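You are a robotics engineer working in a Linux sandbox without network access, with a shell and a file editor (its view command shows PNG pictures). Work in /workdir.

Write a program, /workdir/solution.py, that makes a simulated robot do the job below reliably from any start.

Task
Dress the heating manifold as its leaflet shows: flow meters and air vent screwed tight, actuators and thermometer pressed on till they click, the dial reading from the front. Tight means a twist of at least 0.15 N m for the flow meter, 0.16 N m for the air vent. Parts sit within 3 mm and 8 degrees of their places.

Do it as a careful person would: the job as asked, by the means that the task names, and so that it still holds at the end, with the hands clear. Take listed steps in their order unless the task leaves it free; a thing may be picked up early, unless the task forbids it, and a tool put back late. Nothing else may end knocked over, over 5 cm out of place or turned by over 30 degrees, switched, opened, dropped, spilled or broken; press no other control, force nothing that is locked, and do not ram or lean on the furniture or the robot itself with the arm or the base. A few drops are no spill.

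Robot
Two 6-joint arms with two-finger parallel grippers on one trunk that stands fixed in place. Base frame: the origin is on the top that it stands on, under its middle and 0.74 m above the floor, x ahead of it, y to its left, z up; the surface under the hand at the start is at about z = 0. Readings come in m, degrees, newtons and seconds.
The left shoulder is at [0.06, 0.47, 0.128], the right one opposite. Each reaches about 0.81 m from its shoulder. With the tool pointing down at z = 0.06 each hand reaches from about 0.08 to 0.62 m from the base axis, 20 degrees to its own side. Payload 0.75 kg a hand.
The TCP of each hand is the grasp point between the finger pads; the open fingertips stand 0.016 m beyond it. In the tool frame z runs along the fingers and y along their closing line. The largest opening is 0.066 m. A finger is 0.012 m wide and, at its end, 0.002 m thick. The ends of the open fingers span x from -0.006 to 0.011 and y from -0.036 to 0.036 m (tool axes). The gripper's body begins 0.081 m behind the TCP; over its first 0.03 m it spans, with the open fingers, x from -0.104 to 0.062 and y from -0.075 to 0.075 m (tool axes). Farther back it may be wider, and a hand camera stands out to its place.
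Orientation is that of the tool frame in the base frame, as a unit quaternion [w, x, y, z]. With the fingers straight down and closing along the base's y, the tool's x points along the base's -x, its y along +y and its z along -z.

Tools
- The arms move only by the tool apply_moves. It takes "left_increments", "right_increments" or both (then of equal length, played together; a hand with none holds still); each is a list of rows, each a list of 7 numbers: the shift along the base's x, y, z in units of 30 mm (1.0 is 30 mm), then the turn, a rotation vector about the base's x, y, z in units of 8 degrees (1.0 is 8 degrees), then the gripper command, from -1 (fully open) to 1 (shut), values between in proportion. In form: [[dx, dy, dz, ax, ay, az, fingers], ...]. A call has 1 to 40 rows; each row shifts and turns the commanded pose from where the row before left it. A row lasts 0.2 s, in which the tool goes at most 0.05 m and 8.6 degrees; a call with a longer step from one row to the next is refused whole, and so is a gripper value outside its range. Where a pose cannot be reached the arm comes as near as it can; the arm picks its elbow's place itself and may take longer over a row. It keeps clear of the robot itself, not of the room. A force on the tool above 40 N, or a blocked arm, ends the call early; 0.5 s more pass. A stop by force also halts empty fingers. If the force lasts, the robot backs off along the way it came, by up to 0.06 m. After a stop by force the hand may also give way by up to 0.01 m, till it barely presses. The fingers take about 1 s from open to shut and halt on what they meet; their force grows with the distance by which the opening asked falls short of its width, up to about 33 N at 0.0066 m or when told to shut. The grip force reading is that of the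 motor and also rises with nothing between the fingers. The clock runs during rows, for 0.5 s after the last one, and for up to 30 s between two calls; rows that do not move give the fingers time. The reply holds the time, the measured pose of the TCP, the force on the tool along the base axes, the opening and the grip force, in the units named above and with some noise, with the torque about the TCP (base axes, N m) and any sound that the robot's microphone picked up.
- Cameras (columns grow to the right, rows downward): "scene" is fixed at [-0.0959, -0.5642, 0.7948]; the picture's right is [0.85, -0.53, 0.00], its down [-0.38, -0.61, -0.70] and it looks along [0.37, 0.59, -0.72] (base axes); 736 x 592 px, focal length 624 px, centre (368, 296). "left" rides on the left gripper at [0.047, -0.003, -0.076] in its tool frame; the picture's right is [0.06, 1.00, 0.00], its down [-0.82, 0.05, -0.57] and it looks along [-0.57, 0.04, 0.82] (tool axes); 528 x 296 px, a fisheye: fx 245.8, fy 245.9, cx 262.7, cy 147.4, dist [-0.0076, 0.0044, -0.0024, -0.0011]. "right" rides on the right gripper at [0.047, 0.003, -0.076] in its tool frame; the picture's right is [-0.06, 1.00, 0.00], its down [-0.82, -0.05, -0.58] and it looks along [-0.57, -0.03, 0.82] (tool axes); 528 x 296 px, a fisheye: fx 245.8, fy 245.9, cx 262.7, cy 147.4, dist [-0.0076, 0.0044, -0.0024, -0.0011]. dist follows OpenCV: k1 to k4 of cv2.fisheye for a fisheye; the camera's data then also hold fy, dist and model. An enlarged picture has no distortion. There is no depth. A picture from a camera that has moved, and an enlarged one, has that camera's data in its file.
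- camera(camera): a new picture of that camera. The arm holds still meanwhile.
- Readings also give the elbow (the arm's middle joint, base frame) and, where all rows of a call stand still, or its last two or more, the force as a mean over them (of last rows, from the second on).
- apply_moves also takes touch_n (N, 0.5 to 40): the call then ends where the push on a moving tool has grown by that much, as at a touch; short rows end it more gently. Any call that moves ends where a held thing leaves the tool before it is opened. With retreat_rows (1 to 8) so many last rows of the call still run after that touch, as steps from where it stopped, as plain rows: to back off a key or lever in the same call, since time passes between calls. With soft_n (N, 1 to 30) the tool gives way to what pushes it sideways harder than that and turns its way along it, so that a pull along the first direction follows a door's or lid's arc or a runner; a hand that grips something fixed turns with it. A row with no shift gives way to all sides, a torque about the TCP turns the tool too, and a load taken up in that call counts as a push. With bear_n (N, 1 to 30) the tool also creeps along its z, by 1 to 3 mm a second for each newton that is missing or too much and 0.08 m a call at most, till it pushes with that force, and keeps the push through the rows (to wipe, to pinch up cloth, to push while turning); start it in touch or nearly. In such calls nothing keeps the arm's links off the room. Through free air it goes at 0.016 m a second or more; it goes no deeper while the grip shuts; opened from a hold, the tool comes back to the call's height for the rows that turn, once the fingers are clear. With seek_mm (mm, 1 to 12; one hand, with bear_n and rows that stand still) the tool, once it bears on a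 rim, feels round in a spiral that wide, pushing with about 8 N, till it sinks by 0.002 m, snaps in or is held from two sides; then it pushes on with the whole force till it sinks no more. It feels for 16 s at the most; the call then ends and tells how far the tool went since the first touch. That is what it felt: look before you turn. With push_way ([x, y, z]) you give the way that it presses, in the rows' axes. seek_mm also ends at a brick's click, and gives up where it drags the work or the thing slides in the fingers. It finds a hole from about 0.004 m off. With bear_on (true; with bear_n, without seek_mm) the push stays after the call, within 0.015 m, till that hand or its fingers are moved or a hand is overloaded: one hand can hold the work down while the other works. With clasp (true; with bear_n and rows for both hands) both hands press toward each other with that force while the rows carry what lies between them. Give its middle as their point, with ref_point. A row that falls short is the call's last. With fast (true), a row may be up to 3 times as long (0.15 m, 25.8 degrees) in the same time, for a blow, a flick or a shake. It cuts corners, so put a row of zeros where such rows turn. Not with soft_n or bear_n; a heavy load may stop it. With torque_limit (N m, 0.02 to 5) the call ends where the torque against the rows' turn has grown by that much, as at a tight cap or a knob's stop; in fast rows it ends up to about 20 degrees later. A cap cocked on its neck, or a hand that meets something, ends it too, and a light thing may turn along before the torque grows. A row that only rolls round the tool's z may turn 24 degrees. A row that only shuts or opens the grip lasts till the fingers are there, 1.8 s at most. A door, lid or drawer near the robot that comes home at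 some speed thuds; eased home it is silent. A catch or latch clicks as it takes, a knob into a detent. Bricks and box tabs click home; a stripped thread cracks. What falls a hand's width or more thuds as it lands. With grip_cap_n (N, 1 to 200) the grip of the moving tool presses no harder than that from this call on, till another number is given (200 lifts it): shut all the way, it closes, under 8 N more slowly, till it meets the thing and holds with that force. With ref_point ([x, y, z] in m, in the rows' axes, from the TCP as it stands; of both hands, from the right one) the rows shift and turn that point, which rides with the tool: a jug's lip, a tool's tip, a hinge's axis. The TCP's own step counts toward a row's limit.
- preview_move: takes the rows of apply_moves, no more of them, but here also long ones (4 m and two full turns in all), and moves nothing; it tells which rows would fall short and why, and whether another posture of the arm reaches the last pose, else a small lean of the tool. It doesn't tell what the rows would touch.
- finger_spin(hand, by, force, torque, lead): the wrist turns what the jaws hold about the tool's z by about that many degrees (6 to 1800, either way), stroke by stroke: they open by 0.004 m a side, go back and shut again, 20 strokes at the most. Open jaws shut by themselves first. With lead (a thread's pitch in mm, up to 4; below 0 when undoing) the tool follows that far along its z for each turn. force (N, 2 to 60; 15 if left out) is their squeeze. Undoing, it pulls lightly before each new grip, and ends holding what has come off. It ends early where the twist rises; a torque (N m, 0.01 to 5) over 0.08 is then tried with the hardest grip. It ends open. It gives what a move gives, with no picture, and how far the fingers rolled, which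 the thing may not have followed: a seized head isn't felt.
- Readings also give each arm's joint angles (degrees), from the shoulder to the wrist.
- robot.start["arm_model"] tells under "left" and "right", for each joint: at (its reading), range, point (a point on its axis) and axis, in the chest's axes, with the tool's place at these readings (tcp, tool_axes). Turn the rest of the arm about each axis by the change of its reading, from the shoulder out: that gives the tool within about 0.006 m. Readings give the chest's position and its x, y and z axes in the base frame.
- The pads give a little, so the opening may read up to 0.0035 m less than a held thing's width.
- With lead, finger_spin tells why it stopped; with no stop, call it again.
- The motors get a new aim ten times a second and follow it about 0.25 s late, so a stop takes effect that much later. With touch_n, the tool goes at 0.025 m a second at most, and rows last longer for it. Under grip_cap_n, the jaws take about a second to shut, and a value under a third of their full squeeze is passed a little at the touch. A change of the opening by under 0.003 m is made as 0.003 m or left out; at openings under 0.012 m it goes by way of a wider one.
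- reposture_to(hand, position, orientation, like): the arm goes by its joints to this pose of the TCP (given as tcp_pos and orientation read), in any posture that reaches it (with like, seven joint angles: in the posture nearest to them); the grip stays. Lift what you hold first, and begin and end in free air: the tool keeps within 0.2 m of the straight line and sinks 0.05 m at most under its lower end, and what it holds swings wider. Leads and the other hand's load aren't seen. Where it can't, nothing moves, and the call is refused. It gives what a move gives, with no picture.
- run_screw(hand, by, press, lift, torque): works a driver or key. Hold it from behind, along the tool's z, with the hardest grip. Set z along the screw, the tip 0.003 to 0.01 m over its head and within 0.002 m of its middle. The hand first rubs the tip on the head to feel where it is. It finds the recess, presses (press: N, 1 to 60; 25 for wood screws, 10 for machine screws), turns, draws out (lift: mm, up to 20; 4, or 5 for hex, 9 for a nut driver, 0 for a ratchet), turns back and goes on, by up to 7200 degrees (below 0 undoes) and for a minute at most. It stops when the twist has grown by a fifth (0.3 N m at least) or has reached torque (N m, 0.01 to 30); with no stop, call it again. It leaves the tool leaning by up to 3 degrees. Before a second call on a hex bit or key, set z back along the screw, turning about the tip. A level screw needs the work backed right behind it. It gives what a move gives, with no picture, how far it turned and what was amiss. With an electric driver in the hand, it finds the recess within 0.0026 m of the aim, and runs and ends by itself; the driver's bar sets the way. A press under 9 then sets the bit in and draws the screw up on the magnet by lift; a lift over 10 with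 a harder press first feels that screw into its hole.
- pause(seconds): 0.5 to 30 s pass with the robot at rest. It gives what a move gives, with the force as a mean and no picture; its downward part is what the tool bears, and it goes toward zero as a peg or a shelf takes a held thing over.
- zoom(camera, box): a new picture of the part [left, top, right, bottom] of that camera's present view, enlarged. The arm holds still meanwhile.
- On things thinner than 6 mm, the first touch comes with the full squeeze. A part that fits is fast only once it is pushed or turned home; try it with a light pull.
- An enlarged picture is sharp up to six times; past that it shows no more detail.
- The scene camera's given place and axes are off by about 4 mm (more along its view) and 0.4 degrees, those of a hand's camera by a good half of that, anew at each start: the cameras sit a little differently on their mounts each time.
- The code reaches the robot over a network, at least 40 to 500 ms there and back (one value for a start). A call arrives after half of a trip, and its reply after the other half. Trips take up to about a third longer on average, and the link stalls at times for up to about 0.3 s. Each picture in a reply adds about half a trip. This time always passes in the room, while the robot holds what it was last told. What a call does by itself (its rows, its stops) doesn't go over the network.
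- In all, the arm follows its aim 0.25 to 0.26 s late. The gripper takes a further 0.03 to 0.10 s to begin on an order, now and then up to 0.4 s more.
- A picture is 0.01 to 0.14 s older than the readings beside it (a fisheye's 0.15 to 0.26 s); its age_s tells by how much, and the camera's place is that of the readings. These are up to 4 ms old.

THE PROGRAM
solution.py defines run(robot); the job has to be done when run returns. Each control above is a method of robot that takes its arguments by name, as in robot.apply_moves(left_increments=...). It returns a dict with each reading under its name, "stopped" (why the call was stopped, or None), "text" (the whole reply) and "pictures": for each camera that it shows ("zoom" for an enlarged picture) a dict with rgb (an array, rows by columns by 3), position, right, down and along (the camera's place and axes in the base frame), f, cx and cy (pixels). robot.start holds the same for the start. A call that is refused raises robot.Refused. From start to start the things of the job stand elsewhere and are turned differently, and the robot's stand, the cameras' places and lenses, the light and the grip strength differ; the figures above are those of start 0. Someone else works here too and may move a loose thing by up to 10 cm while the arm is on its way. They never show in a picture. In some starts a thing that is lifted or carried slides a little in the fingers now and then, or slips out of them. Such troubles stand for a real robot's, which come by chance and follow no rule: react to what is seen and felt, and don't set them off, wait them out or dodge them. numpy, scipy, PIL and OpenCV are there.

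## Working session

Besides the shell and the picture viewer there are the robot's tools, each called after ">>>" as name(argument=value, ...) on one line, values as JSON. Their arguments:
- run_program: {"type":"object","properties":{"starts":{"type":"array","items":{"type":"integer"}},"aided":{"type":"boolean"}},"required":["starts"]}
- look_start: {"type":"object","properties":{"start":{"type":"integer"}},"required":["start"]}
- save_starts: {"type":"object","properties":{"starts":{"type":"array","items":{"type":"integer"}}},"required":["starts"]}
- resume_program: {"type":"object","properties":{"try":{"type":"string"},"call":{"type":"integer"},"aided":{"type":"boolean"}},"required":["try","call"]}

Start 0 reads:
time_s: 0.0
left_tcp_pos: [0.2996, 0.1873, 0.2608]
left_orientation: [-0.004, 0.002, 1.0, 0.005]
left_wrist_force: [0.6, 0.9, -0.5]
left_moment: [0.03, 0.03, -0.03]
left_width: 0.066
left_finger_force: 0.0
left_joint angles: [49.7, 3.1, 0.0, 79.9, 0.0, 97.8, 49.5]
left_elbow: [0.1089, 0.4119, 0.424]
right_tcp_pos: [0.3453, -0.0745, 0.2592]
right_orientation: [-0.005, -0.002, 1.0, -0.007]
right_wrist_force: [0.0, 0.0, -0.5]
right_moment: [0.03, -0.04, 0.0]
right_width: 0.066
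right_finger_force: 0.0
right_joint angles: [54.2, 32.7, 0.0, 35.6, 0.1, 112.6, 53.9]
right_elbow: [0.184, -0.2981, 0.3479]
chest position: [0.0001, 0.0001, 0.128]
chest axes: [[1.0, 0.0, 0.0], [0.0, 1.0, 0.0], [0.0, 0.0, 1.0]]
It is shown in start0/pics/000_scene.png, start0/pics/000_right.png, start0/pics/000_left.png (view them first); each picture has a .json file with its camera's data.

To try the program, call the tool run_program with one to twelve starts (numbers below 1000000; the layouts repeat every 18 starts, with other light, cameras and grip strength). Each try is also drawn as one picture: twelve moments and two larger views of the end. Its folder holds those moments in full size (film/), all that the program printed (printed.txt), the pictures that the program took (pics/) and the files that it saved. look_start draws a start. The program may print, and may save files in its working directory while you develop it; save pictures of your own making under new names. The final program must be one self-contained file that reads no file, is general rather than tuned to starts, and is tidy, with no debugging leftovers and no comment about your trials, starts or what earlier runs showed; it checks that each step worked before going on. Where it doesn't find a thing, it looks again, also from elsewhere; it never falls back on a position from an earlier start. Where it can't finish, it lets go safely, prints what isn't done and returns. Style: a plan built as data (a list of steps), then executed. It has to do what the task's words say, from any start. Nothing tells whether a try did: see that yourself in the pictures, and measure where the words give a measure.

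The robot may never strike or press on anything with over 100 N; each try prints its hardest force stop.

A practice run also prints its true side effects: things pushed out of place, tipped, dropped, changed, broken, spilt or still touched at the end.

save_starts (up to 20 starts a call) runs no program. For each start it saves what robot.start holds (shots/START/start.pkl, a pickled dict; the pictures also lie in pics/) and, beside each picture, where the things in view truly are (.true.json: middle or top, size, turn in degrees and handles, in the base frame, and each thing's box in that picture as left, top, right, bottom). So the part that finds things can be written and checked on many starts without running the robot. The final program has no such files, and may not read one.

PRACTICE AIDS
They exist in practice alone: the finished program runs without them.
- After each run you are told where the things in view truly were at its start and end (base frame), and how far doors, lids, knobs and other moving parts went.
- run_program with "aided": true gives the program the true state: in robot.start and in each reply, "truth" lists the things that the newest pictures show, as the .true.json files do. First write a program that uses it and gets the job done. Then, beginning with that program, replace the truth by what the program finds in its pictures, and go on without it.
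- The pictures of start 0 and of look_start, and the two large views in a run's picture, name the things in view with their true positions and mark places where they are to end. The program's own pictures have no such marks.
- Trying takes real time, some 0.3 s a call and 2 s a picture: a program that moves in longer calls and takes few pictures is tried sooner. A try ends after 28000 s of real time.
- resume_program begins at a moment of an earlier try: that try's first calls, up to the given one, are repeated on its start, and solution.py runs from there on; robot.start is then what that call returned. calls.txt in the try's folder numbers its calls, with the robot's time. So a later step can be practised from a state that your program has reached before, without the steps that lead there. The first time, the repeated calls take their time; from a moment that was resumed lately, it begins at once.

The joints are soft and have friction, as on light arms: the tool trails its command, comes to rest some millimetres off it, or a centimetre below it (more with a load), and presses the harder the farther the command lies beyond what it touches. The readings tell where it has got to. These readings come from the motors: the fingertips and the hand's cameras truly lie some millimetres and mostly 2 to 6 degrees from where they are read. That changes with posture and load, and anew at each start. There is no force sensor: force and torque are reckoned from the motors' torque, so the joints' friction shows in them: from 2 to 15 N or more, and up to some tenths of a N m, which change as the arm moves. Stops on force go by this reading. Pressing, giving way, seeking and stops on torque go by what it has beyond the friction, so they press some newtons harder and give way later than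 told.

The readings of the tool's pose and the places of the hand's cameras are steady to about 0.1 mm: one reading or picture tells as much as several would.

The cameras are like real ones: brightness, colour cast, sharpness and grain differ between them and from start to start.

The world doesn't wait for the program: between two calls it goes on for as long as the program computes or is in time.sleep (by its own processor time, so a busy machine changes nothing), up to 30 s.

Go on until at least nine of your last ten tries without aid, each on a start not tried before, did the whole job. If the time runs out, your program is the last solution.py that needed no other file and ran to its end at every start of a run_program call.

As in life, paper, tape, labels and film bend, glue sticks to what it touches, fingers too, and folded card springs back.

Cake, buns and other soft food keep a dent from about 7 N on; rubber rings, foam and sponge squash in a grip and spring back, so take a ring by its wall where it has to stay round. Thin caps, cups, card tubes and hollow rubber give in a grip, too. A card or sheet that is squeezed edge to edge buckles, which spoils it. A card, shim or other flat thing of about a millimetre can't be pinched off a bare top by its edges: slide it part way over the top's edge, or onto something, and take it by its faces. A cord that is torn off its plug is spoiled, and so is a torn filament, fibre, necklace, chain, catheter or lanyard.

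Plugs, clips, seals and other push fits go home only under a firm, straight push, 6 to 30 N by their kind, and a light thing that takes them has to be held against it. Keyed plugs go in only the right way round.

```bash
cd /workdir; ls -laR . | head -60; nproc; free -g; python3 --version; python3 -c "import cv2, scipy, numpy; print(cv2.__version__, scipy.__version__, numpy.__version__)"; pip list 2>/dev/null
```

```text
.:
total 16
drwxr-xr-x  4 agent agent 4096 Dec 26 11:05 .
drwxr-xr-x 22 root  root  4096 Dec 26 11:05 ..
drwxr-xr-x  2 agent agent 4096 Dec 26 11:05 pics
drwxr-xr-x  3 agent agent 4096 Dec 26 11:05 start0

./pics:
total 8
drwxr-xr-x 2 agent agent 4096 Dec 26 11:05 .
drwxr-xr-x 4 agent agent 4096 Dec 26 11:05 ..

./start0:
total 12
drwxr-xr-x 3 agent agent 4096 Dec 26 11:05 .
drwxr-xr-x 4 agent agent 4096 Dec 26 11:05 ..
drwxr-xr-x 2 agent agent 4096 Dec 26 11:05 pics

./start0/pics:
total 1104
drwxr-xr-x 2 agent agent   4096 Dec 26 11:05 .
drwxr-xr-x 3 agent agent   4096 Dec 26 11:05 ..
-rw-r--r-- 1 agent agent    274 Jan  1  1970 000_left.json
-rw-r--r-- 1 agent agent 222295 Jan  1  1970 000_left.png
-rw-r--r-- 1 agent agent    279 Jan  1  1970 000_right.json
-rw-r--r-- 1 agent agent 238506 Jan  1  1970 000_right.png
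-rw-r--r-- 1 agent agent    199 Jan  1  1970 000_scene.json
-rw-r--r-- 1 agent agent 639228 Jan  1  1970 000_scene.png
2
               total        used        free      shared  buff/cache   available
Mem:               3           0           3           0           0           3
Swap:              0           0           0
Python 3.13.15
4.12.0 1.16.1 2.3.5
```

View /workdir/start0/pics/000_scene.png

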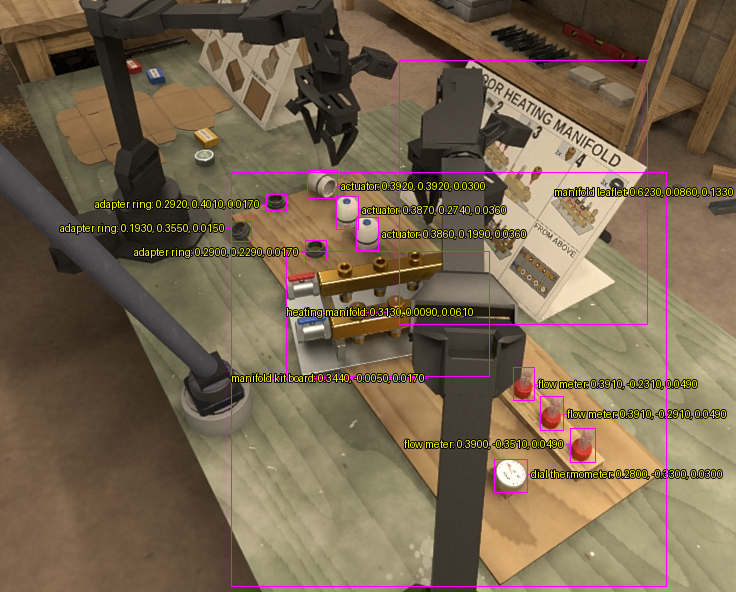

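View /workdir/start0/pics/000_right.png

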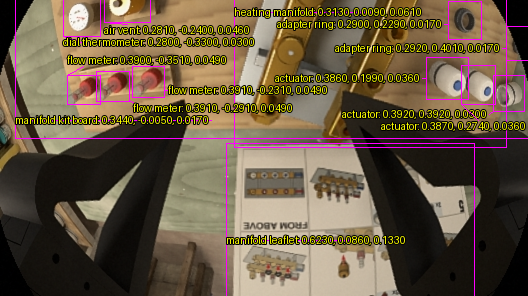

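View /workdir/start0/pics/000_left.png

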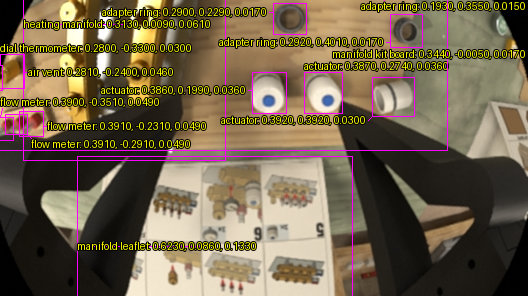

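>>> save_starts(starts=[0,1,2,3,4,5,6,7,8,9,10,11,12,13,14,15,16,17])

```text
shots/0: start.pkl, pics/000_scene.true.json, pics/000_right.true.json, pics/000_left.true.json
shots/1: start.pkl, pics/000_scene.true.json, pics/000_right.true.json, pics/000_left.true.json
shots/2: start.pkl, pics/000_scene.true.json, pics/000_right.true.json, pics/000_left.true.json
shots/3: start.pkl, pics/000_scene.true.json, pics/000_right.true.json, pics/000_left.true.json
shots/4: start.pkl, pics/000_scene.true.json, pics/000_right.true.json, pics/000_left.true.json
shots/5: start.pkl, pics/000_scene.true.json, pics/000_right.true.json, pics/000_left.true.json
shots/6: start.pkl, pics/000_scene.true.json, pics/000_right.true.json, pics/000_left.true.json
shots/7: start.pkl, pics/000_scene.true.json, pics/000_right.true.json, pics/000_left.true.json
shots/8: start.pkl, pics/000_scene.true.json, pics/000_right.true.json, pics/000_left.true.json
shots/9: start.pkl, pics/000_scene.true.json, pics/000_right.true.json, pics/000_left.true.json
shots/10: start.pkl, pics/000_scene.true.json, pics/000_right.true.json, pics/000_left.true.json
shots/11: start.pkl, pics/000_scene.true.json, pics/000_right.true.json, pics/000_left.true.json
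shots/12: start.pkl, pics/000_scene.true.json, pics/000_right.true.json, pics/000_left.true.json
shots/13: start.pkl, pics/000_scene.true.json, pics/000_right.true.json, pics/000_left.true.json
shots/14: start.pkl, pics/000_scene.true.json, pics/000_right.true.json, pics/000_left.true.json
shots/15: start.pkl, pics/000_scene.true.json, pics/000_right.true.json, pics/000_left.true.json
shots/16: start.pkl, pics/000_scene.true.json, pics/000_right.true.json, pics/000_left.true.json
shots/17: start.pkl, pics/000_scene.true.json, pics/000_right.true.json, pics/000_left.true.json
```

```bash
cd /workdir; cat start0/pics/*.json
```

```text
{"position": [0.2551, 0.184, 0.3374], "right": [-0.058, 0.9982, 0.0115], "down": [0.8222, 0.0412, 0.5676], "along": [0.5662, 0.0424, -0.8231], "f": 245.8, "cx": 262.7, "cy": 147.4, "fy": 245.9, "dist": [-0.0076, 0.0044, -0.0024, -0.0011], "model": "fisheye", "age_s": 0.233}{"position": [0.2988, -0.0691, 0.3354], "right": [0.0548, 0.9984, -0.0136], "down": [0.8226, -0.0375, 0.5673], "along": [0.5659, -0.0422, -0.8234], "f": 245.8, "cx": 262.7, "cy": 147.4, "fy": 245.9, "dist": [-0.0076, 0.0044, -0.0024, -0.0011], "model": "fisheye", "age_s": 0.194}{"position": [-0.0959, -0.5642, 0.7948], "right": [0.8497, -0.5273, 0.0], "down": [-0.3771, -0.6076, -0.699], "along": [0.3686, 0.5939, -0.7151], "f": 624.2, "cx": 368.0, "cy": 296.0, "age_s": 0.062}
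```

```bash
cd /workdir; ls shots/0 shots/0/pics; cat shots/0/pics/000_scene.true.json; echo; python3 -c "
import pickle
s=pickle.load(open('shots/0/start.pkl','rb'))
for k,v in s.items():
    if k=='pictures':
        for c,p in v.items(): print(c,{a:(b if a!='rgb' else b.shape) for a,b in p.items()})
    else: print(k,':',v)
"
```

```text
shots/0:
pics
start.pkl

shots/0/pics:
000_left.json
000_left.png
000_left.true.json
000_right.json
000_right.png
000_right.true.json
000_scene.json
000_scene.png
000_scene.true.json
{"time_s": 0.0, "things": [{"name": "heating manifold", "centre": [0.313, 0.009, 0.061], "size": [0.33, 0.17, 0.103], "yaw": -18.0, "tilt": 0, "foot_top_z": [0.009, 0.112], "box": [286, 251, 489, 376]}, {"name": "adapter ring", "centre": [0.292, 0.401, 0.017], "size": [0.038, 0.038, 0.015], "yaw": -63.0, "tilt": 0, "foot_top_z": [0.009, 0.024], "box": [266, 194, 286, 210]}, {"name": "adapter ring", "centre": [0.29, 0.229, 0.017], "size": [0.038, 0.038, 0.015], "yaw": -40.0, "tilt": 0, "foot_top_z": [0.009, 0.024], "box": [305, 240, 326, 259]}, {"name": "adapter ring", "centre": [0.193, 0.355, 0.015], "size": [0.038, 0.038, 0.015], "yaw": -178.0, "tilt": 26, "foot_top_z": [0.0, 0.03], "box": [231, 221, 251, 241]}, {"name": "actuator", "centre": [0.392, 0.392, 0.03], "size": [0.042, 0.042, 0.054], "yaw": 131.0, "tilt": 90, "foot_top_z": [0.009, 0.051], "box": [307, 170, 337, 198]}, {"name": "actuator", "centre": [0.387, 0.274, 0.036], "size": [0.042, 0.042, 0.054], "yaw": -91.0, "tilt": 0, "foot_top_z": [0.009, 0.063], "box": [336, 196, 358, 229]}, {"name": "actuator", "centre": [0.386, 0.199, 0.036], "size": [0.042, 0.042, 0.054], "yaw": -91.0, "tilt": 0, "foot_top_z": [0.009, 0.063], "box": [356, 217, 378, 250]}, {"name": "flow meter", "centre": [0.391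, -0.231, 0.049], "size": [0.026, 0.026, 0.069], "yaw": -91.0, "tilt": 0, "foot_top_z": [0.014, 0.083], "box": [513, 367, 534, 400]}, {"name": "flow meter", "centre": [0.391, -0.291, 0.049], "size": [0.026, 0.026, 0.069], "yaw": -91.0, "tilt": 0, "foot_top_z": [0.014, 0.083], "box": [540, 396, 563, 430]}, {"name": "flow meter", "centre": [0.39, -0.351, 0.049], "size": [0.026, 0.026, 0.069], "yaw": -91.0, "tilt": 0, "foot_top_z": [0.014, 0.083], "box": [570, 428, 595, 462]}, {"name": "air vent", "centre": [0.281, -0.24, 0.046], "size": [0.034, 0.034, 0.064], "yaw": -91.0, "tilt": 0, "foot_top_z": [0.014, 0.078]}, {"name": "dial thermometer", "centre": [0.28, -0.33, 0.03], "size": [0.041, 0.041, 0.034], "yaw": -91.0, "tilt": 0, "foot_top_z": [0.013, 0.047], "box": [494, 459, 527, 492]}, {"name": "manifold kit board", "centre": [0.344, -0.005, 0.017], "size": [0.84, 0.3, 0.033], "yaw": -91.0, "tilt": 0, "foot_top_z": [0.0, 0.033], "box": [231, 172, 666, 586]}, {"name": "manifold leaflet", "centre": [0.623, 0.086, 0.133], "size": [0.42, 0.193, 0.265], "yaw": -90.0, "tilt": 0, "foot_top_z": [0.0, 0.265], "box": [399, 60, 647, 324]}]}
stopped : None
text : time_s: 0.0
left_tcp_pos: [0.2996, 0.1873, 0.2608]
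left_orientation: [-0.004, 0.002, 1.0, 0.005]
left_wrist_force: [0.6, 0.9, -0.5]
left_moment: [0.03, 0.03, -0.03]
left_width: 0.066
left_finger_force: 0.0
left_joint angles: [49.7, 3.1, 0.0, 79.9, 0.0, 97.8, 49.5]
left_elbow: [0.1089, 0.4119, 0.424]
right_tcp_pos: [0.3453, -0.0745, 0.2592]
right_orientation: [-0.005, -0.002, 1.0, -0.007]
right_wrist_force: [0.0, 0.0, -0.5]
right_moment: [0.03, -0.04, 0.0]
right_width: 0.066
right_finger_force: 0.0
right_joint angles: [54.2, 32.7, 0.0, 35.6, 0.1, 112.6, 53.9]
right_elbow: [0.184, -0.2981, 0.3479]
chest position: [0.0001, 0.0001, 0.128]
chest axes: [[1.0, 0.0, 0.0], [0.0, 1.0, 0.0], [0.0, 0.0, 1.0]]
time_s : 0.0
left_tcp_pos : [0.2996, 0.1873, 0.2608]
left_orientation : [-0.004, 0.002, 1.0, 0.005]
left_wrist_force : [0.6, 0.9, -0.5]
left_moment : [0.03, 0.03, -0.03]
left_width : 0.066
left_finger_force : 0.0
left_joint angles : [49.7, 3.1, 0.0, 79.9, 0.0, 97.8, 49.5]
left_elbow : [0.1089, 0.4119, 0.424]
right_tcp_pos : [0.3453, -0.0745, 0.2592]
right_orientation : [-0.005, -0.002, 1.0, -0.007]
right_wrist_force : [0.0, 0.0, -0.5]
right_moment : [0.03, -0.04, 0.0]
right_width : 0.066
right_finger_force : 0.0
right_joint angles : [54.2, 32.7, 0.0, 35.6, 0.1, 112.6, 53.9]
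right_elbow : [0.184, -0.2981, 0.3479]
chest position : [0.0001, 0.0001, 0.128]
chest axes : [[1.0, 0.0, 0.0], [0.0, 1.0, 0.0], [0.0, 0.0, 1.0]]
scene {'position': array([-0.0959, -0.5642,  0.7948]), 'right': array([ 0.8497, -0.5273,  0.    ]), 'down': array([-0.3771, -0.6076, -0.699 ]), 'along': array([ 0.3686,  0.5939, -0.7151]), 'f': 624.2, 'cx': 368.0, 'cy': 296.0, 'age_s': 0.062, 'rgb': (592, 736, 3)}
right {'position': array([ 0.2988, -0.0691,  0.3354]), 'right': array([ 0.0548,  0.9984, -0.0136]), 'down': array([ 0.8226, -0.0375,  0.5673]), 'along': array([ 0.5659, -0.0422, -0.8234]), 'f': 245.8, 'cx': 262.7, 'cy': 147.4, 'fy': 245.9, 'dist': array([-0.0076,  0.0044, -0.0024, -0.0011]), 'model': 'fisheye', 'age_s': 0.194, 'rgb': (296, 528, 3)}
left {'position': array([0.2551, 0.184 , 0.3374]), 'right': array([-0.058 ,  0.9982,  0.0115]), 'down': array([0.8222, 0.0412, 0.5676]), 'along': array([ 0.5662,  0.0424, -0.8231]), 'f': 245.8, 'cx': 262.7, 'cy': 147.4, 'fy': 245.9, 'dist': array([-0.0076,  0.0044, -0.0024, -0.0011]), 'model': 'fisheye', 'age_s': 0.233, 'rgb': (296, 528, 3)}
arm_model : {'left': {'at': [49.68, 3.14, 0.0, 79.91, 0.05, 97.8, 49.49], 'range': [[-175.0, 175.0], [-104.0, 70.0], [0.0, 0.0], [2.0, 178.0], [-175.0, 175.0], [-105.0, 126.0], [-175.0, 175.0]], 'point': [[0.06, 0.47, -0.048], [0.06, 0.47, 0.0], [0.06, 0.47, 0.0], [0.1091, 0.4121, 0.2963], [0.2376, 0.2608, 0.3205], [0.3018, 0.1851, 0.3326], [0.3007, 0.1862, 0.2279]], 'axis': [[0.0, 0.0, -1.0], [0.7625, 0.647, 0.0], [0.0, 0.0, 0.0], [0.7625, 0.647, 0.0], [-0.6423, 0.7569, -0.121], [0.7625, 0.6469, -0.0008], [0.0102, -0.0108, 0.9999]], 'slides': [False, False, False, False, False, False, False], 'tcp': [0.2998, 0.1872, 0.1329], 'tool_axes': [[-1.0, 0.0026, 0.0095], [0.0027, 0.9999, 0.0108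], [-0.0094, 0.0108, -0.9999]]}, 'right': {'at': [54.2, 32.69, 0.0, 35.65, 0.06, 112.64, 53.94], 'range': [[-175.0, 175.0], [-104.0, 70.0], [0.0, 0.0], [2.0, 178.0], [-175.0, 175.0], [-105.0, 126.0], [-175.0, 175.0]], 'point': [[0.06, -0.47, -0.048], [0.06, -0.47, 0.0], [0.06, -0.47, 0.0], [0.1841, -0.2979, 0.2203], [0.2928, -0.1472, 0.2942], [0.3472, -0.0718, 0.3311], [0.3461, -0.0732, 0.2263]], 'axis': [[0.0, 0.0, 1.0], [-0.8111, 0.585, 0.0], [0.0, 0.0, 0.0], [-0.8111, 0.585, 0.0], [0.5437, 0.7538, 0.3691], [-0.8113, 0.5846, 0.001], [-0.0108, -0.0132, -0.9999]], 'slides': [False, False, False, False, False, False, False], 'tcp': [0.3451, -0.0744, 0.1313], 'tool_axes': [[-0.9999, -0.0041, 0.0101], [-0.0043, 0.9999, -0.0132], [-0.01, -0.0132, -0.9999]]}}
```

```bash
cd /workdir; python3 -c "
import json,pickle
for s in range(18):
    print('== start',s)
    seen={}
    for c in ['scene','left','right']:
        for t in json.load(open(f'shots/{s}/pics/000_{c}.true.json'))['things']:
            seen[(t['name'],tuple(t['centre']))]=t
    for k,t in sorted(seen.items()):
        print('  ',t['name'],t['centre'],t['size'],t['yaw'],t['tilt'],t['foot_top_z'],{a:b for a,b in t.items() if a not in ('name','centre','size','yaw','tilt','foot_top_z','box')} or '')
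    st=pickle.load(open(f'shots/{s}/start.pkl','rb'))
    print('  L',st['left_tcp_pos'],'R',st['right_tcp_pos'],st['chest position'],st['pictures']['scene']['position'],st['pictures']['scene']['f'])
"
```

```text
== start 0
   actuator [0.386, 0.199, 0.036] [0.042, 0.042, 0.054] -91.0 0 [0.009, 0.063] 
   actuator [0.387, 0.274, 0.036] [0.042, 0.042, 0.054] -91.0 0 [0.009, 0.063] 
   actuator [0.392, 0.392, 0.03] [0.042, 0.042, 0.054] 131.0 90 [0.009, 0.051] 
   adapter ring [0.193, 0.355, 0.015] [0.038, 0.038, 0.015] -178.0 26 [0.0, 0.03] 
   adapter ring [0.29, 0.229, 0.017] [0.038, 0.038, 0.015] -40.0 0 [0.009, 0.024] 
   adapter ring [0.292, 0.401, 0.017] [0.038, 0.038, 0.015] -63.0 0 [0.009, 0.024] 
   air vent [0.281, -0.24, 0.046] [0.034, 0.034, 0.064] -91.0 0 [0.014, 0.078] 
   dial thermometer [0.28, -0.33, 0.03] [0.041, 0.041, 0.034] -91.0 0 [0.013, 0.047] 
   flow meter [0.39, -0.351, 0.049] [0.026, 0.026, 0.069] -91.0 0 [0.014, 0.083] 
   flow meter [0.391, -0.291, 0.049] [0.026, 0.026, 0.069] -91.0 0 [0.014, 0.083] 
   flow meter [0.391, -0.231, 0.049] [0.026, 0.026, 0.069] -91.0 0 [0.014, 0.083] 
   heating manifold [0.313, 0.009, 0.061] [0.33, 0.17, 0.103] -18.0 0 [0.009, 0.112] 
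   manifold kit board [0.344, -0.005, 0.017] [0.84, 0.3, 0.033] -91.0 0 [0.0, 0.033] 
   manifold leaflet [0.623, 0.086, 0.133] [0.42, 0.193, 0.265] -90.0 0 [0.0, 0.265] 
  L [0.2996, 0.1873, 0.2608] R [0.3453, -0.0745, 0.2592] [0.0001, 0.0001, 0.128] [-0.0959 -0.5642  0.7948] 624.2
== start 1
   actuator [0.377, 0.177, 0.036] [0.042, 0.042, 0.054] -91.0 0 [0.009, 0.063] 
   actuator [0.378, 0.252, 0.036] [0.042, 0.042, 0.054] -91.0 0 [0.009, 0.063] 
   actuator [0.379, 0.391, 0.03] [0.042, 0.042, 0.054] -151.0 89 [0.005, 0.055] 
   adapter ring [0.192, 0.259, 0.017] [0.038, 0.038, 0.015] 103.0 0 [0.009, 0.024] 
   adapter ring [0.213, 0.326, 0.017] [0.038, 0.038, 0.015] -137.0 0 [0.009, 0.024] 
   adapter ring [0.284, 0.333, 0.017] [0.038, 0.038, 0.015] -107.0 0 [0.009, 0.024] 
   air vent [0.269, -0.261, 0.046] [0.034, 0.034, 0.064] -91.0 0 [0.014, 0.078] 
   dial thermometer [0.268, -0.351, 0.03] [0.041, 0.041, 0.034] -91.0 0 [0.013, 0.047] 
   flow meter [0.378, -0.373, 0.049] [0.026, 0.026, 0.069] -91.0 0 [0.014, 0.083] 
   flow meter [0.379, -0.313, 0.049] [0.026, 0.026, 0.069] -91.0 0 [0.014, 0.083] 
   flow meter [0.38, -0.253, 0.049] [0.026, 0.026, 0.069] -91.0 0 [0.014, 0.083] 
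   heating manifold [0.313, -0.027, 0.061] [0.33, 0.17, 0.103] -91.0 0 [0.009, 0.112] 
   manifold kit board [0.333, -0.027, 0.017] [0.84, 0.3, 0.033] -91.0 0 [0.0, 0.033] 
   manifold leaflet [0.651, -0.055, 0.133] [0.42, 0.193, 0.265] -89.0 0 [0.0, 0.265] 
  L [0.2712, 0.0992, 0.3008] R [0.3232, -0.1407, 0.2596] [0.0001, -0.0001, 0.1281] [-0.218  -1.0006  1.418 ] 813.3
== start 2
   actuator [0.381, 0.381, 0.03] [0.042, 0.042, 0.054] -151.0 90 [0.009, 0.051] 
   actuator [0.385, 0.2, 0.036] [0.042, 0.042, 0.054] -90.0 0 [0.009, 0.063] 
   actuator [0.385, 0.275, 0.036] [0.042, 0.042, 0.054] -90.0 0 [0.009, 0.063] 
   adapter ring [0.186, 0.365, 0.014] [0.038, 0.038, 0.015] -168.0 20 [-0.001, 0.028] 
   adapter ring [0.24, 0.221, 0.017] [0.038, 0.038, 0.015] 94.0 0 [0.009, 0.024] 
   adapter ring [0.257, 0.284, 0.017] [0.038, 0.038, 0.015] -87.0 0 [0.009, 0.024] 
   air vent [0.285, -0.24, 0.046] [0.034, 0.034, 0.064] -90.0 0 [0.014, 0.078] 
   dial thermometer [0.285, -0.33, 0.03] [0.041, 0.041, 0.034] -90.0 0 [0.013, 0.047] 
   flow meter [0.395, -0.35, 0.049] [0.026, 0.026, 0.069] -90.0 0 [0.014, 0.083] 
   flow meter [0.395, -0.29, 0.049] [0.026, 0.026, 0.069] -90.0 0 [0.014, 0.083] 
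   flow meter [0.395, -0.23, 0.049] [0.026, 0.026, 0.069] -90.0 0 [0.014, 0.083] 
   heating manifold [0.316, 0.041, 0.061] [0.33, 0.17, 0.103] -11.0 0 [0.009, 0.112] 
   manifold kit board [0.345, -0.005, 0.017] [0.84, 0.3, 0.033] -90.0 0 [0.0, 0.033] 
   manifold leaflet [0.637, -0.006, 0.133] [0.42, 0.193, 0.265] -91.0 0 [0.0, 0.265] 
  L [0.303, 0.1807, 0.2613] R [0.3377, -0.1037, 0.2596] [-0.0001, -0.0, 0.1279] [-0.3244 -1.156   1.1691] 813.3
== start 3
   actuator [0.371, 0.267, 0.03] [0.042, 0.042, 0.054] 37.0 90 [0.009, 0.051] 
   actuator [0.389, 0.389, 0.03] [0.042, 0.042, 0.054] 92.0 90 [0.009, 0.051] 
   actuator [0.393, 0.185, 0.03] [0.042, 0.042, 0.054] -82.0 90 [0.009, 0.051] 
   adapter ring [0.043, 0.195, 0.008] [0.038, 0.038, 0.015] -91.0 0 [0.0, 0.015] 
   adapter ring [0.274, 0.194, 0.017] [0.038, 0.038, 0.015] 131.0 0 [0.009, 0.024] 
   adapter ring [0.303, 0.349, 0.017] [0.038, 0.038, 0.015] -78.0 0 [0.009, 0.024] 
   air vent [0.285, -0.24, 0.046] [0.034, 0.034, 0.064] -90.0 0 [0.014, 0.078] 
   dial thermometer [0.285, -0.33, 0.03] [0.041, 0.041, 0.034] -90.0 0 [0.013, 0.047] 
   flow meter [0.395, -0.35, 0.049] [0.026, 0.026, 0.069] -90.0 0 [0.014, 0.083] 
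   flow meter [0.395, -0.29, 0.049] [0.026, 0.026, 0.069] -90.0 0 [0.014, 0.083] 
   flow meter [0.395, -0.23, 0.049] [0.026, 0.026, 0.069] -90.0 0 [0.014, 0.083] 
   heating manifold [0.326, 0.037, 0.061] [0.33, 0.17, 0.103] 0.0 0 [0.009, 0.112] 
   manifold kit board [0.345, -0.005, 0.017] [0.84, 0.3, 0.033] -90.0 0 [0.0, 0.033] 
   manifold leaflet [0.618, 0.048, 0.133] [0.42, 0.193, 0.265] -92.0 0 [0.0, 0.265] 
  L [0.3065, 0.1759, 0.2606] R [0.3332, -0.1143, 0.2598] [0.0001, 0.0, 0.1281] [-0.7257 -1.0275  1.1678] 813.3
== start 4
   actuator [0.38, 0.259, 0.03] [0.042, 0.042, 0.054] 180.0 90 [0.009, 0.051] 
   actuator [0.384, 0.194, 0.036] [0.042, 0.042, 0.054] -91.0 0 [0.009, 0.063] 
   actuator [0.396, 0.403, 0.03] [0.042, 0.042, 0.054] 156.0 90 [0.009, 0.051] 
   adapter ring [0.196, 0.068, 0.017] [0.038, 0.038, 0.015] -139.0 0 [0.009, 0.024] 
   adapter ring [0.212, 0.241, 0.017] [0.038, 0.038, 0.015] 46.0 0 [0.009, 0.024] 
   adapter ring [0.226, 0.363, 0.017] [0.038, 0.038, 0.015] 140.0 0 [0.009, 0.024] 
   air vent [0.277, -0.244, 0.046] [0.034, 0.034, 0.064] -91.0 0 [0.014, 0.078] 
   dial thermometer [0.276, -0.334, 0.03] [0.041, 0.041, 0.034] -91.0 0 [0.013, 0.047] 
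   flow meter [0.386, -0.356, 0.049] [0.026, 0.026, 0.069] -91.0 0 [0.014, 0.083] 
   flow meter [0.386, -0.296, 0.049] [0.026, 0.026, 0.069] -91.0 0 [0.014, 0.083] 
   flow meter [0.387, -0.236, 0.049] [0.026, 0.026, 0.069] -91.0 0 [0.014, 0.083] 
   heating manifold [0.321, -0.01, 0.061] [0.33, 0.17, 0.103] -91.0 0 [0.009, 0.112] 
   manifold kit board [0.341, -0.01, 0.017] [0.84, 0.3, 0.033] -91.0 0 [0.0, 0.033] 
   manifold leaflet [0.643, 0.085, 0.133] [0.42, 0.193, 0.265] -92.0 0 [0.0, 0.265] 
  L [0.3166, 0.156, 0.2591] R [0.325, -0.1354, 0.259] [0.0, 0.0001, 0.1278] [-0.2693 -0.8809  1.4748] 813.3
== start 5
   actuator [0.37, 0.242, 0.03] [0.042, 0.042, 0.054] 85.0 90 [0.009, 0.051] 
   actuator [0.384, 0.093, 0.036] [0.042, 0.042, 0.054] -90.0 0 [0.009, 0.063] 
   actuator [0.385, 0.168, 0.036] [0.042, 0.042, 0.054] -90.0 0 [0.009, 0.063] 
   adapter ring [0.197, 0.09, 0.017] [0.038, 0.038, 0.015] -43.0 0 [0.009, 0.024] 
   adapter ring [0.232, 0.307, 0.017] [0.038, 0.038, 0.015] 95.0 0 [0.009, 0.024] 
   adapter ring [0.293, 0.303, 0.017] [0.038, 0.038, 0.015] -169.0 0 [0.009, 0.024] 
   air vent [0.28, -0.346, 0.046] [0.034, 0.034, 0.064] -90.0 0 [0.014, 0.078] 
   dial thermometer [0.28, -0.436, 0.03] [0.041, 0.041, 0.034] -90.0 0 [0.013, 0.047] 
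   flow meter [0.39, -0.457, 0.049] [0.026, 0.026, 0.069] -90.0 0 [0.014, 0.083] 
   flow meter [0.39, -0.397, 0.049] [0.026, 0.026, 0.069] -90.0 0 [0.014, 0.083] 
   flow meter [0.391, -0.337, 0.049] [0.026, 0.026, 0.069] -90.0 0 [0.014, 0.083] 
   heating manifold [0.322, -0.111, 0.061] [0.33, 0.17, 0.103] -90.0 0 [0.009, 0.112] 
   manifold kit board [0.342, -0.111, 0.017] [0.84, 0.3, 0.033] -90.0 0 [0.0, 0.033] 
   manifold leaflet [0.643, -0.094, 0.133] [0.42, 0.193, 0.265] -84.0 0 [0.0, 0.265] 
  L [0.2859, 0.0364, 0.2583] R [0.336, -0.2467, 0.2605] [0.0001, -0.0001, 0.1281] [-0.8132  1.4072  1.3357] 813.3
== start 6
   actuator [0.381, 0.288, 0.03] [0.042, 0.042, 0.054] -115.0 90 [0.009, 0.051] 
   actuator [0.385, 0.2, 0.036] [0.042, 0.042, 0.054] -90.0 0 [0.009, 0.063] 
   actuator [0.385, 0.35, 0.036] [0.042, 0.042, 0.054] -90.0 0 [0.009, 0.063] 
   adapter ring [0.183, 0.297, 0.013] [0.038, 0.038, 0.015] -82.0 18 [-0.001, 0.027] 
   adapter ring [0.187, 0.189, 0.014] [0.038, 0.038, 0.015] -175.0 21 [0.0, 0.028] 
   adapter ring [0.213, 0.401, 0.017] [0.038, 0.038, 0.015] -25.0 0 [0.009, 0.024] 
   air vent [0.285, -0.24, 0.046] [0.034, 0.034, 0.064] -90.0 0 [0.014, 0.078] 
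   dial thermometer [0.285, -0.33, 0.03] [0.041, 0.041, 0.034] -90.0 0 [0.013, 0.047] 
   flow meter [0.395, -0.35, 0.049] [0.026, 0.026, 0.069] -90.0 0 [0.014, 0.083] 
   flow meter [0.395, -0.29, 0.049] [0.026, 0.026, 0.069] -90.0 0 [0.014, 0.083] 
   flow meter [0.395, -0.23, 0.049] [0.026, 0.026, 0.069] -90.0 0 [0.014, 0.083] 
   heating manifold [0.307, -0.062, 0.061] [0.33, 0.17, 0.103] 10.0 0 [0.009, 0.112] 
   manifold kit board [0.345, -0.005, 0.017] [0.84, 0.3, 0.033] -90.0 0 [0.0, 0.033] 
   manifold leaflet [0.636, -0.062, 0.133] [0.42, 0.193, 0.265] -90.0 0 [0.0, 0.265] 
  L [0.3109, 0.1685, 0.2601] R [0.3442, -0.0778, 0.2592] [-0.0, -0.0, 0.128] [-0.3098  0.8751  1.5355] 813.3
== start 7
   actuator [0.373, 0.388, 0.03] [0.042, 0.042, 0.054] 164.0 90 [0.009, 0.051] 
   actuator [0.385, 0.2, 0.036] [0.042, 0.042, 0.054] -90.0 0 [0.009, 0.063] 
   actuator [0.385, 0.275, 0.036] [0.042, 0.042, 0.054] -90.0 0 [0.009, 0.063] 
   adapter ring [0.07, 0.253, 0.008] [0.038, 0.038, 0.015] 125.0 0 [0.0, 0.015] 
   adapter ring [0.232, 0.423, 0.014] [0.038, 0.038, 0.015] -163.0 21 [-0.002, 0.03] 
   adapter ring [0.24, 0.262, 0.017] [0.038, 0.038, 0.015] -167.0 0 [0.009, 0.024] 
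   air vent [0.285, -0.24, 0.046] [0.034, 0.034, 0.064] -90.0 0 [0.014, 0.078] 
   dial thermometer [0.304, -0.334, 0.03] [0.041, 0.041, 0.034] -152.0 3 [0.011, 0.048] 
   flow meter [0.395, -0.35, 0.049] [0.026, 0.026, 0.069] -90.0 0 [0.014, 0.083] 
   flow meter [0.395, -0.29, 0.049] [0.026, 0.026, 0.069] -90.0 0 [0.014, 0.083] 
   flow meter [0.395, -0.23, 0.049] [0.026, 0.026, 0.069] -90.0 0 [0.014, 0.083] 
   heating manifold [0.335, -0.02, 0.061] [0.33, 0.17, 0.103] -103.0 0 [0.009, 0.112] 
   manifold kit board [0.345, -0.005, 0.017] [0.84, 0.3, 0.033] -90.0 0 [0.0, 0.033] 
   manifold leaflet [0.628, -0.108, 0.133] [0.42, 0.193, 0.265] -90.0 0 [0.0, 0.265] 
  L [0.3379, 0.2461, 0.2611] R [0.3435, -0.0814, 0.2597] [0.0001, -0.0001, 0.128] [-0.4092 -0.9027  1.4125] 813.3
== start 8
   actuator [0.383, 0.187, 0.036] [0.042, 0.042, 0.054] -91.0 0 [0.009, 0.063] 
   actuator [0.384, 0.262, 0.036] [0.042, 0.042, 0.054] -91.0 0 [0.009, 0.063] 
   actuator [0.385, 0.337, 0.036] [0.042, 0.042, 0.054] -91.0 0 [0.009, 0.063] 
   adapter ring [0.205, 0.278, 0.017] [0.038, 0.038, 0.015] 152.0 0 [0.009, 0.024] 
   adapter ring [0.218, 0.186, 0.017] [0.038, 0.038, 0.015] 10.0 0 [0.009, 0.024] 
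   adapter ring [0.265, 0.383, 0.017] [0.038, 0.038, 0.015] -124.0 0 [0.009, 0.024] 
   air vent [0.277, -0.251, 0.046] [0.034, 0.034, 0.064] -91.0 0 [0.014, 0.078] 
   dial thermometer [0.276, -0.341, 0.03] [0.041, 0.041, 0.034] -91.0 0 [0.013, 0.047] 
   flow meter [0.386, -0.363, 0.049] [0.026, 0.026, 0.069] -91.0 0 [0.014, 0.083] 
   flow meter [0.386, -0.303, 0.049] [0.026, 0.026, 0.069] -91.0 0 [0.014, 0.083] 
   flow meter [0.387, -0.243, 0.049] [0.026, 0.026, 0.069] -91.0 0 [0.014, 0.083] 
   heating manifold [0.32, -0.017, 0.061] [0.33, 0.17, 0.103] -91.0 0 [0.009, 0.112] 
   manifold kit board [0.34, -0.017, 0.017] [0.84, 0.3, 0.033] -91.0 0 [0.0, 0.033] 
   manifold leaflet [0.655, -0.042, 0.133] [0.42, 0.193, 0.265] -96.0 0 [0.0, 0.265] 
  L [0.3142, 0.161, 0.26] R [0.3402, -0.0943, 0.2588] [-0.0, 0.0001, 0.1279] [-0.2932 -0.9771  1.383 ] 813.3
== start 9
   actuator [0.366, 0.324, 0.03] [0.042, 0.042, 0.054] 15.0 90 [0.009, 0.051] 
   actuator [0.376, 0.175, 0.036] [0.042, 0.042, 0.054] -90.0 0 [0.009, 0.063] 
   actuator [0.376, 0.25, 0.036] [0.042, 0.042, 0.054] -90.0 0 [0.009, 0.063] 
   adapter ring [0.229, 0.323, 0.017] [0.038, 0.038, 0.015] 8.0 0 [0.009, 0.024] 
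   adapter ring [0.253, 0.398, 0.014] [0.038, 0.038, 0.015] -23.0 22 [-0.002, 0.031] 
   adapter ring [0.255, 0.259, 0.017] [0.038, 0.038, 0.015] 45.0 0 [0.009, 0.024] 
   air vent [0.273, -0.264, 0.046] [0.034, 0.034, 0.064] -90.0 0 [0.014, 0.078] 
   dial thermometer [0.273, -0.354, 0.03] [0.041, 0.041, 0.034] -90.0 0 [0.013, 0.047] 
   flow meter [0.383, -0.375, 0.049] [0.026, 0.026, 0.069] -90.0 0 [0.014, 0.083] 
   flow meter [0.383, -0.315, 0.049] [0.026, 0.026, 0.069] -90.0 0 [0.014, 0.083] 
   flow meter [0.383, -0.255, 0.049] [0.026, 0.026, 0.069] -90.0 0 [0.014, 0.083] 
   heating manifold [0.31, -0.045, 0.061] [0.33, 0.17, 0.103] -171.0 0 [0.009, 0.112] 
   manifold kit board [0.335, -0.029, 0.017] [0.84, 0.3, 0.033] -90.0 0 [0.0, 0.033] 
   manifold leaflet [0.645, -0.078, 0.133] [0.42, 0.193, 0.265] -87.0 0 [0.0, 0.265] 
  L [0.3272, 0.1324, 0.26] R [0.3333, -0.116, 0.26] [0.0001, -0.0001, 0.128] [ 0.0087 -0.7376  1.1633] 813.3
== start 10
   actuator [0.387, 0.087, 0.036] [0.042, 0.042, 0.054] -90.0 0 [0.009, 0.063] 
   actuator [0.403, 0.146, 0.03] [0.042, 0.042, 0.054] -3.0 90 [0.009, 0.051] 
   actuator [0.404, 0.265, 0.03] [0.042, 0.042, 0.054] -76.0 90 [0.009, 0.051] 
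   adapter ring [0.2, 0.254, 0.017] [0.038, 0.038, 0.015] 159.0 0 [0.009, 0.024] 
   adapter ring [0.202, 0.027, 0.017] [0.038, 0.038, 0.015] 9.0 0 [0.009, 0.024] 
   adapter ring [0.298, 0.234, 0.017] [0.038, 0.038, 0.015] 46.0 0 [0.009, 0.024] 
   air vent [0.285, -0.353, 0.046] [0.034, 0.034, 0.064] -90.0 0 [0.014, 0.078] 
   dial thermometer [0.285, -0.443, 0.03] [0.041, 0.041, 0.034] -90.0 0 [0.013, 0.047] 
   flow meter [0.395, -0.463, 0.049] [0.026, 0.026, 0.069] -90.0 0 [0.014, 0.083] 
   flow meter [0.395, -0.403, 0.049] [0.026, 0.026, 0.069] -90.0 0 [0.014, 0.083] 
   flow meter [0.395, -0.343, 0.049] [0.026, 0.026, 0.069] -90.0 0 [0.014, 0.083] 
   heating manifold [0.326, -0.118, 0.061] [0.33, 0.17, 0.103] -90.0 0 [0.009, 0.112] 
   manifold kit board [0.346, -0.118, 0.017] [0.84, 0.3, 0.033] -90.0 0 [0.0, 0.033] 
   manifold leaflet [0.636, -0.132, 0.133] [0.42, 0.193, 0.265] -96.0 0 [0.0, 0.265] 
  L [0.3472, 0.0605, 0.2582] R [0.2812, -0.2145, 0.3158] [0.0, -0.0, 0.1282] [-0.4053 -0.7093  1.5451] 813.3
== start 11
   actuator [0.38, 0.182, 0.036] [0.042, 0.042, 0.054] -92.0 0 [0.009, 0.063] 
   actuator [0.382, 0.257, 0.036] [0.042, 0.042, 0.054] -92.0 0 [0.009, 0.063] 
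   actuator [0.384, 0.332, 0.036] [0.042, 0.042, 0.054] -92.0 0 [0.009, 0.063] 
   adapter ring [0.219, 0.367, 0.017] [0.038, 0.038, 0.015] -27.0 0 [0.009, 0.024] 
   adapter ring [0.223, 0.254, 0.017] [0.038, 0.038, 0.015] -130.0 0 [0.009, 0.024] 
   adapter ring [0.288, 0.251, 0.017] [0.038, 0.038, 0.015] 33.0 0 [0.009, 0.024] 
   air vent [0.268, -0.255, 0.046] [0.034, 0.034, 0.064] -92.0 0 [0.014, 0.078] 
   dial thermometer [0.266, -0.345, 0.03] [0.041, 0.041, 0.034] -92.0 0 [0.013, 0.047] 
   flow meter [0.375, -0.368, 0.049] [0.026, 0.026, 0.069] -92.0 0 [0.014, 0.083] 
   flow meter [0.377, -0.308, 0.049] [0.026, 0.026, 0.069] -92.0 0 [0.014, 0.083] 
   flow meter [0.379, -0.248, 0.049] [0.026, 0.026, 0.069] -92.0 0 [0.014, 0.083] 
   heating manifold [0.318, 0.028, 0.061] [0.33, 0.17, 0.103] -176.0 0 [0.009, 0.112] 
   manifold kit board [0.335, -0.022, 0.017] [0.84, 0.3, 0.033] -92.0 0 [0.0, 0.033] 
   manifold leaflet [0.643, -0.092, 0.133] [0.42, 0.193, 0.265] -84.0 0 [0.0, 0.265] 
  L [0.318, 0.1536, 0.2603] R [0.3412, -0.0911, 0.2595] [0.0001, -0.0001, 0.1281] [-0.033  -0.1007  1.0379] 698.1
== start 12
   actuator [0.385, 0.2, 0.036] [0.042, 0.042, 0.054] -90.0 0 [0.009, 0.063] 
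   actuator [0.385, 0.275, 0.036] [0.042, 0.042, 0.054] -90.0 0 [0.009, 0.063] 
   actuator [0.386, 0.374, 0.03] [0.042, 0.042, 0.054] -134.0 90 [0.009, 0.051] 
   adapter ring [0.146, 0.065, 0.008] [0.038, 0.038, 0.015] 144.0 0 [0.0, 0.015] 
   adapter ring [0.182, 0.256, 0.013] [0.038, 0.038, 0.015] 152.0 17 [-0.002, 0.027] 
   adapter ring [0.216, 0.421, 0.015] [0.038, 0.038, 0.015] 7.0 24 [-0.001, 0.03] 
   air vent [0.285, -0.24, 0.046] [0.034, 0.034, 0.064] -90.0 0 [0.014, 0.078] 
   dial thermometer [0.285, -0.33, 0.03] [0.041, 0.041, 0.034] -90.0 0 [0.013, 0.047] 
   flow meter [0.395, -0.35, 0.049] [0.026, 0.026, 0.069] -90.0 0 [0.014, 0.083] 
   flow meter [0.395, -0.29, 0.049] [0.026, 0.026, 0.069] -90.0 0 [0.014, 0.083] 
   flow meter [0.395, -0.23, 0.049] [0.026, 0.026, 0.069] -90.0 0 [0.014, 0.083] 
   heating manifold [0.325, -0.005, 0.061] [0.33, 0.17, 0.103] -90.0 0 [0.009, 0.112] 
   manifold kit board [0.345, -0.005, 0.017] [0.84, 0.3, 0.033] -90.0 0 [0.0, 0.033] 
   manifold leaflet [0.642, 0.059, 0.133] [0.42, 0.193, 0.265] -97.0 0 [0.0, 0.265] 
  L [0.31, 0.1681, 0.2599] R [0.2647, -0.1149, 0.2904] [-0.0002, 0.0, 0.128] [-0.3887 -0.9563  1.3542] 813.3
== start 13
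   actuator [0.376, 0.295, 0.03] [0.042, 0.042, 0.054] -99.0 90 [0.009, 0.051] 
   actuator [0.376, 0.363, 0.03] [0.042, 0.042, 0.054] 97.0 90 [0.009, 0.051] 
   actuator [0.395, 0.189, 0.03] [0.042, 0.042, 0.054] -95.0 90 [0.009, 0.051] 
   adapter ring [0.113, 0.194, 0.008] [0.038, 0.038, 0.015] 178.0 0 [0.0, 0.015] 
   adapter ring [0.191, 0.13, 0.015] [0.038, 0.038, 0.015] 108.0 26 [-0.002, 0.033] 
   adapter ring [0.253, 0.292, 0.017] [0.038, 0.038, 0.015] 147.0 0 [0.009, 0.024] 
   air vent [0.285, -0.24, 0.046] [0.034, 0.034, 0.064] -90.0 0 [0.014, 0.078] 
   dial thermometer [0.285, -0.33, 0.03] [0.041, 0.041, 0.034] -90.0 0 [0.013, 0.047] 
   flow meter [0.395, -0.35, 0.049] [0.026, 0.026, 0.069] -90.0 0 [0.014, 0.083] 
   flow meter [0.395, -0.29, 0.049] [0.026, 0.026, 0.069] -90.0 0 [0.014, 0.083] 
   flow meter [0.395, -0.23, 0.049] [0.026, 0.026, 0.069] -90.0 0 [0.014, 0.083] 
   heating manifold [0.331, -0.023, 0.061] [0.33, 0.17, 0.103] -178.0 0 [0.009, 0.112] 
   manifold kit board [0.345, -0.005, 0.017] [0.84, 0.3, 0.033] -90.0 0 [0.0, 0.033] 
   manifold leaflet [0.65, 0.026, 0.133] [0.42, 0.193, 0.265] -93.0 0 [0.0, 0.265] 
  L [0.3056, 0.1764, 0.2606] R [0.3358, -0.1086, 0.2597] [-0.0001, -0.0, 0.128] [-0.3273  1.2581  1.0438] 813.3
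== start 14
   actuator [0.369, 0.188, 0.036] [0.042, 0.042, 0.054] -89.0 0 [0.009, 0.063] 
   actuator [0.369, 0.263, 0.036] [0.042, 0.042, 0.054] -89.0 0 [0.009, 0.063] 
   actuator [0.38, 0.373, 0.03] [0.042, 0.042, 0.054] 53.0 90 [0.009, 0.051] 
   adapter ring [0.198, 0.228, 0.017] [0.038, 0.038, 0.015] 37.0 0 [0.009, 0.024] 
   adapter ring [0.227, 0.296, 0.017] [0.038, 0.038, 0.015] -108.0 0 [0.009, 0.024] 
   adapter ring [0.269, 0.236, 0.017] [0.038, 0.038, 0.015] -84.0 0 [0.009, 0.024] 
   air vent [0.273, -0.253, 0.046] [0.034, 0.034, 0.064] -89.0 0 [0.014, 0.078] 
   dial thermometer [0.274, -0.343, 0.03] [0.041, 0.041, 0.034] -89.0 0 [0.013, 0.047] 
   flow meter [0.383, -0.242, 0.049] [0.026, 0.026, 0.069] -89.0 0 [0.014, 0.083] 
   flow meter [0.384, -0.362, 0.049] [0.026, 0.026, 0.069] -89.0 0 [0.014, 0.083] 
   flow meter [0.384, -0.302, 0.049] [0.026, 0.026, 0.069] -89.0 0 [0.014, 0.083] 
   heating manifold [0.311, -0.017, 0.061] [0.33, 0.17, 0.103] -89.0 0 [0.009, 0.112] 
   manifold kit board [0.331, -0.017, 0.017] [0.84, 0.3, 0.033] -89.0 0 [0.0, 0.033] 
   manifold leaflet [0.623, 0.041, 0.133] [0.42, 0.193, 0.265] -95.0 0 [0.0, 0.265] 
  L [0.3121, 0.1654, 0.2596] R [0.3275, -0.1309, 0.2592] [-0.0, -0.0001, 0.1279] [-0.3925  1.6855  1.3452] 813.3
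== start 15
   actuator [0.375, 0.188, 0.036] [0.042, 0.042, 0.054] -91.0 0 [0.009, 0.063] 
   actuator [0.376, 0.263, 0.036] [0.042, 0.042, 0.054] -91.0 0 [0.009, 0.063] 
   actuator [0.398, 0.363, 0.03] [0.042, 0.042, 0.054] 123.0 90 [0.009, 0.051] 
   adapter ring [0.171, 0.353, 0.012] [0.038, 0.038, 0.015] 23.0 15 [-0.001, 0.026] 
   adapter ring [0.174, 0.204, 0.013] [0.038, 0.038, 0.015] -31.0 19 [-0.002, 0.029] 
   adapter ring [0.291, 0.309, 0.017] [0.038, 0.038, 0.015] -61.0 0 [0.009, 0.024] 
   air vent [0.266, -0.25, 0.046] [0.034, 0.034, 0.064] -91.0 0 [0.014, 0.078] 
   dial thermometer [0.245, -0.351, 0.03] [0.041, 0.041, 0.034] -139.0 4 [0.011, 0.048] 
   flow meter [0.374, -0.362, 0.049] [0.026, 0.026, 0.069] -91.0 0 [0.014, 0.083] 
   flow meter [0.375, -0.302, 0.049] [0.026, 0.026, 0.069] -91.0 0 [0.014, 0.083] 
   flow meter [0.376, -0.242, 0.049] [0.026, 0.026, 0.069] -91.0 0 [0.014, 0.083] 
   heating manifold [0.311, -0.016, 0.061] [0.33, 0.17, 0.103] -91.0 0 [0.009, 0.112] 
   manifold kit board [0.331, -0.016, 0.017] [0.84, 0.3, 0.033] -91.0 0 [0.0, 0.033] 
   manifold leaflet [0.621, 0.089, 0.133] [0.42, 0.193, 0.265] -85.0 0 [0.0, 0.265] 
  L [0.3358, 0.1082, 0.2587] R [0.271, -0.0987, 0.2893] [0.0001, 0.0, 0.1278] [-0.3276  0.8752  1.4854] 813.3
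== start 16
   actuator [0.364, 0.116, 0.03] [0.042, 0.042, 0.054] -152.0 90 [0.009, 0.051] 
   actuator [0.365, 0.237, 0.03] [0.042, 0.042, 0.054] -166.0 90 [0.009, 0.051] 
   actuator [0.385, 0.35, 0.036] [0.042, 0.042, 0.054] -90.0 0 [0.009, 0.063] 
   adapter ring [0.178, 0.121, 0.012] [0.038, 0.038, 0.015] 62.0 15 [-0.002, 0.026] 
   adapter ring [0.246, 0.107, 0.017] [0.038, 0.038, 0.015] 166.0 0 [0.009, 0.024] 
   adapter ring [0.247, 0.192, 0.017] [0.038, 0.038, 0.015] -7.0 0 [0.009, 0.024] 
   air vent [0.285, -0.24, 0.046] [0.034, 0.034, 0.064] -90.0 0 [0.014, 0.078] 
   dial thermometer [0.285, -0.311, 0.03] [0.041, 0.041, 0.034] -134.0 4 [0.011, 0.049] 
   flow meter [0.395, -0.35, 0.049] [0.026, 0.026, 0.069] -90.0 0 [0.014, 0.083] 
   flow meter [0.395, -0.29, 0.049] [0.026, 0.026, 0.069] -90.0 0 [0.014, 0.083] 
   flow meter [0.395, -0.23, 0.049] [0.026, 0.026, 0.069] -90.0 0 [0.014, 0.083] 
   heating manifold [0.317, -0.045, 0.061] [0.33, 0.17, 0.103] 10.0 0 [0.009, 0.112] 
   manifold kit board [0.345, -0.005, 0.017] [0.84, 0.3, 0.033] -90.0 0 [0.0, 0.033] 
   manifold leaflet [0.654, 0.006, 0.133] [0.42, 0.193, 0.265] -89.0 0 [0.0, 0.265] 
  L [0.3462, 0.0672, 0.2592] R [0.3143, -0.1605, 0.2608] [0.0003, -0.0001, 0.128] [ 0.1314 -0.5633  0.8604] 729.8
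== start 17
   actuator [0.375, 0.213, 0.03] [0.042, 0.042, 0.054] 140.0 90 [0.009, 0.051] 
   actuator [0.393, 0.404, 0.03] [0.042, 0.042, 0.054] -172.0 90 [0.009, 0.051] 
   actuator [0.395, 0.306, 0.03] [0.042, 0.042, 0.054] -82.0 90 [0.009, 0.051] 
   adapter ring [0.066, 0.311, 0.008] [0.038, 0.038, 0.015] -78.0 0 [0.0, 0.015] 
   adapter ring [0.191, 0.113, 0.015] [0.038, 0.038, 0.015] -27.0 27 [-0.003, 0.033] 
   adapter ring [0.239, 0.411, 0.017] [0.038, 0.038, 0.015] 97.0 0 [0.009, 0.024] 
   air vent [0.285, -0.24, 0.046] [0.034, 0.034, 0.064] -90.0 0 [0.014, 0.078] 
   dial thermometer [0.267, -0.321, 0.03] [0.041, 0.041, 0.034] -132.0 2 [0.012, 0.048] 
   flow meter [0.395, -0.35, 0.049] [0.026, 0.026, 0.069] -90.0 0 [0.014, 0.083] 
   flow meter [0.395, -0.29, 0.049] [0.026, 0.026, 0.069] -90.0 0 [0.014, 0.083] 
   flow meter [0.395, -0.23, 0.049] [0.026, 0.026, 0.069] -90.0 0 [0.014, 0.083] 
   heating manifold [0.325, -0.005, 0.061] [0.33, 0.17, 0.103] -90.0 0 [0.009, 0.112] 
   manifold kit board [0.345, -0.005, 0.017] [0.84, 0.3, 0.033] -90.0 0 [0.0, 0.033] 
   manifold leaflet [0.639, 0.077, 0.133] [0.42, 0.193, 0.265] -91.0 0 [0.0, 0.265] 
  L [0.3236, 0.1407, 0.2597] R [0.324, -0.1384, 0.2595] [0.0001, -0.0001, 0.128] [-0.4513 -0.9931  1.2893] 813.3
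```

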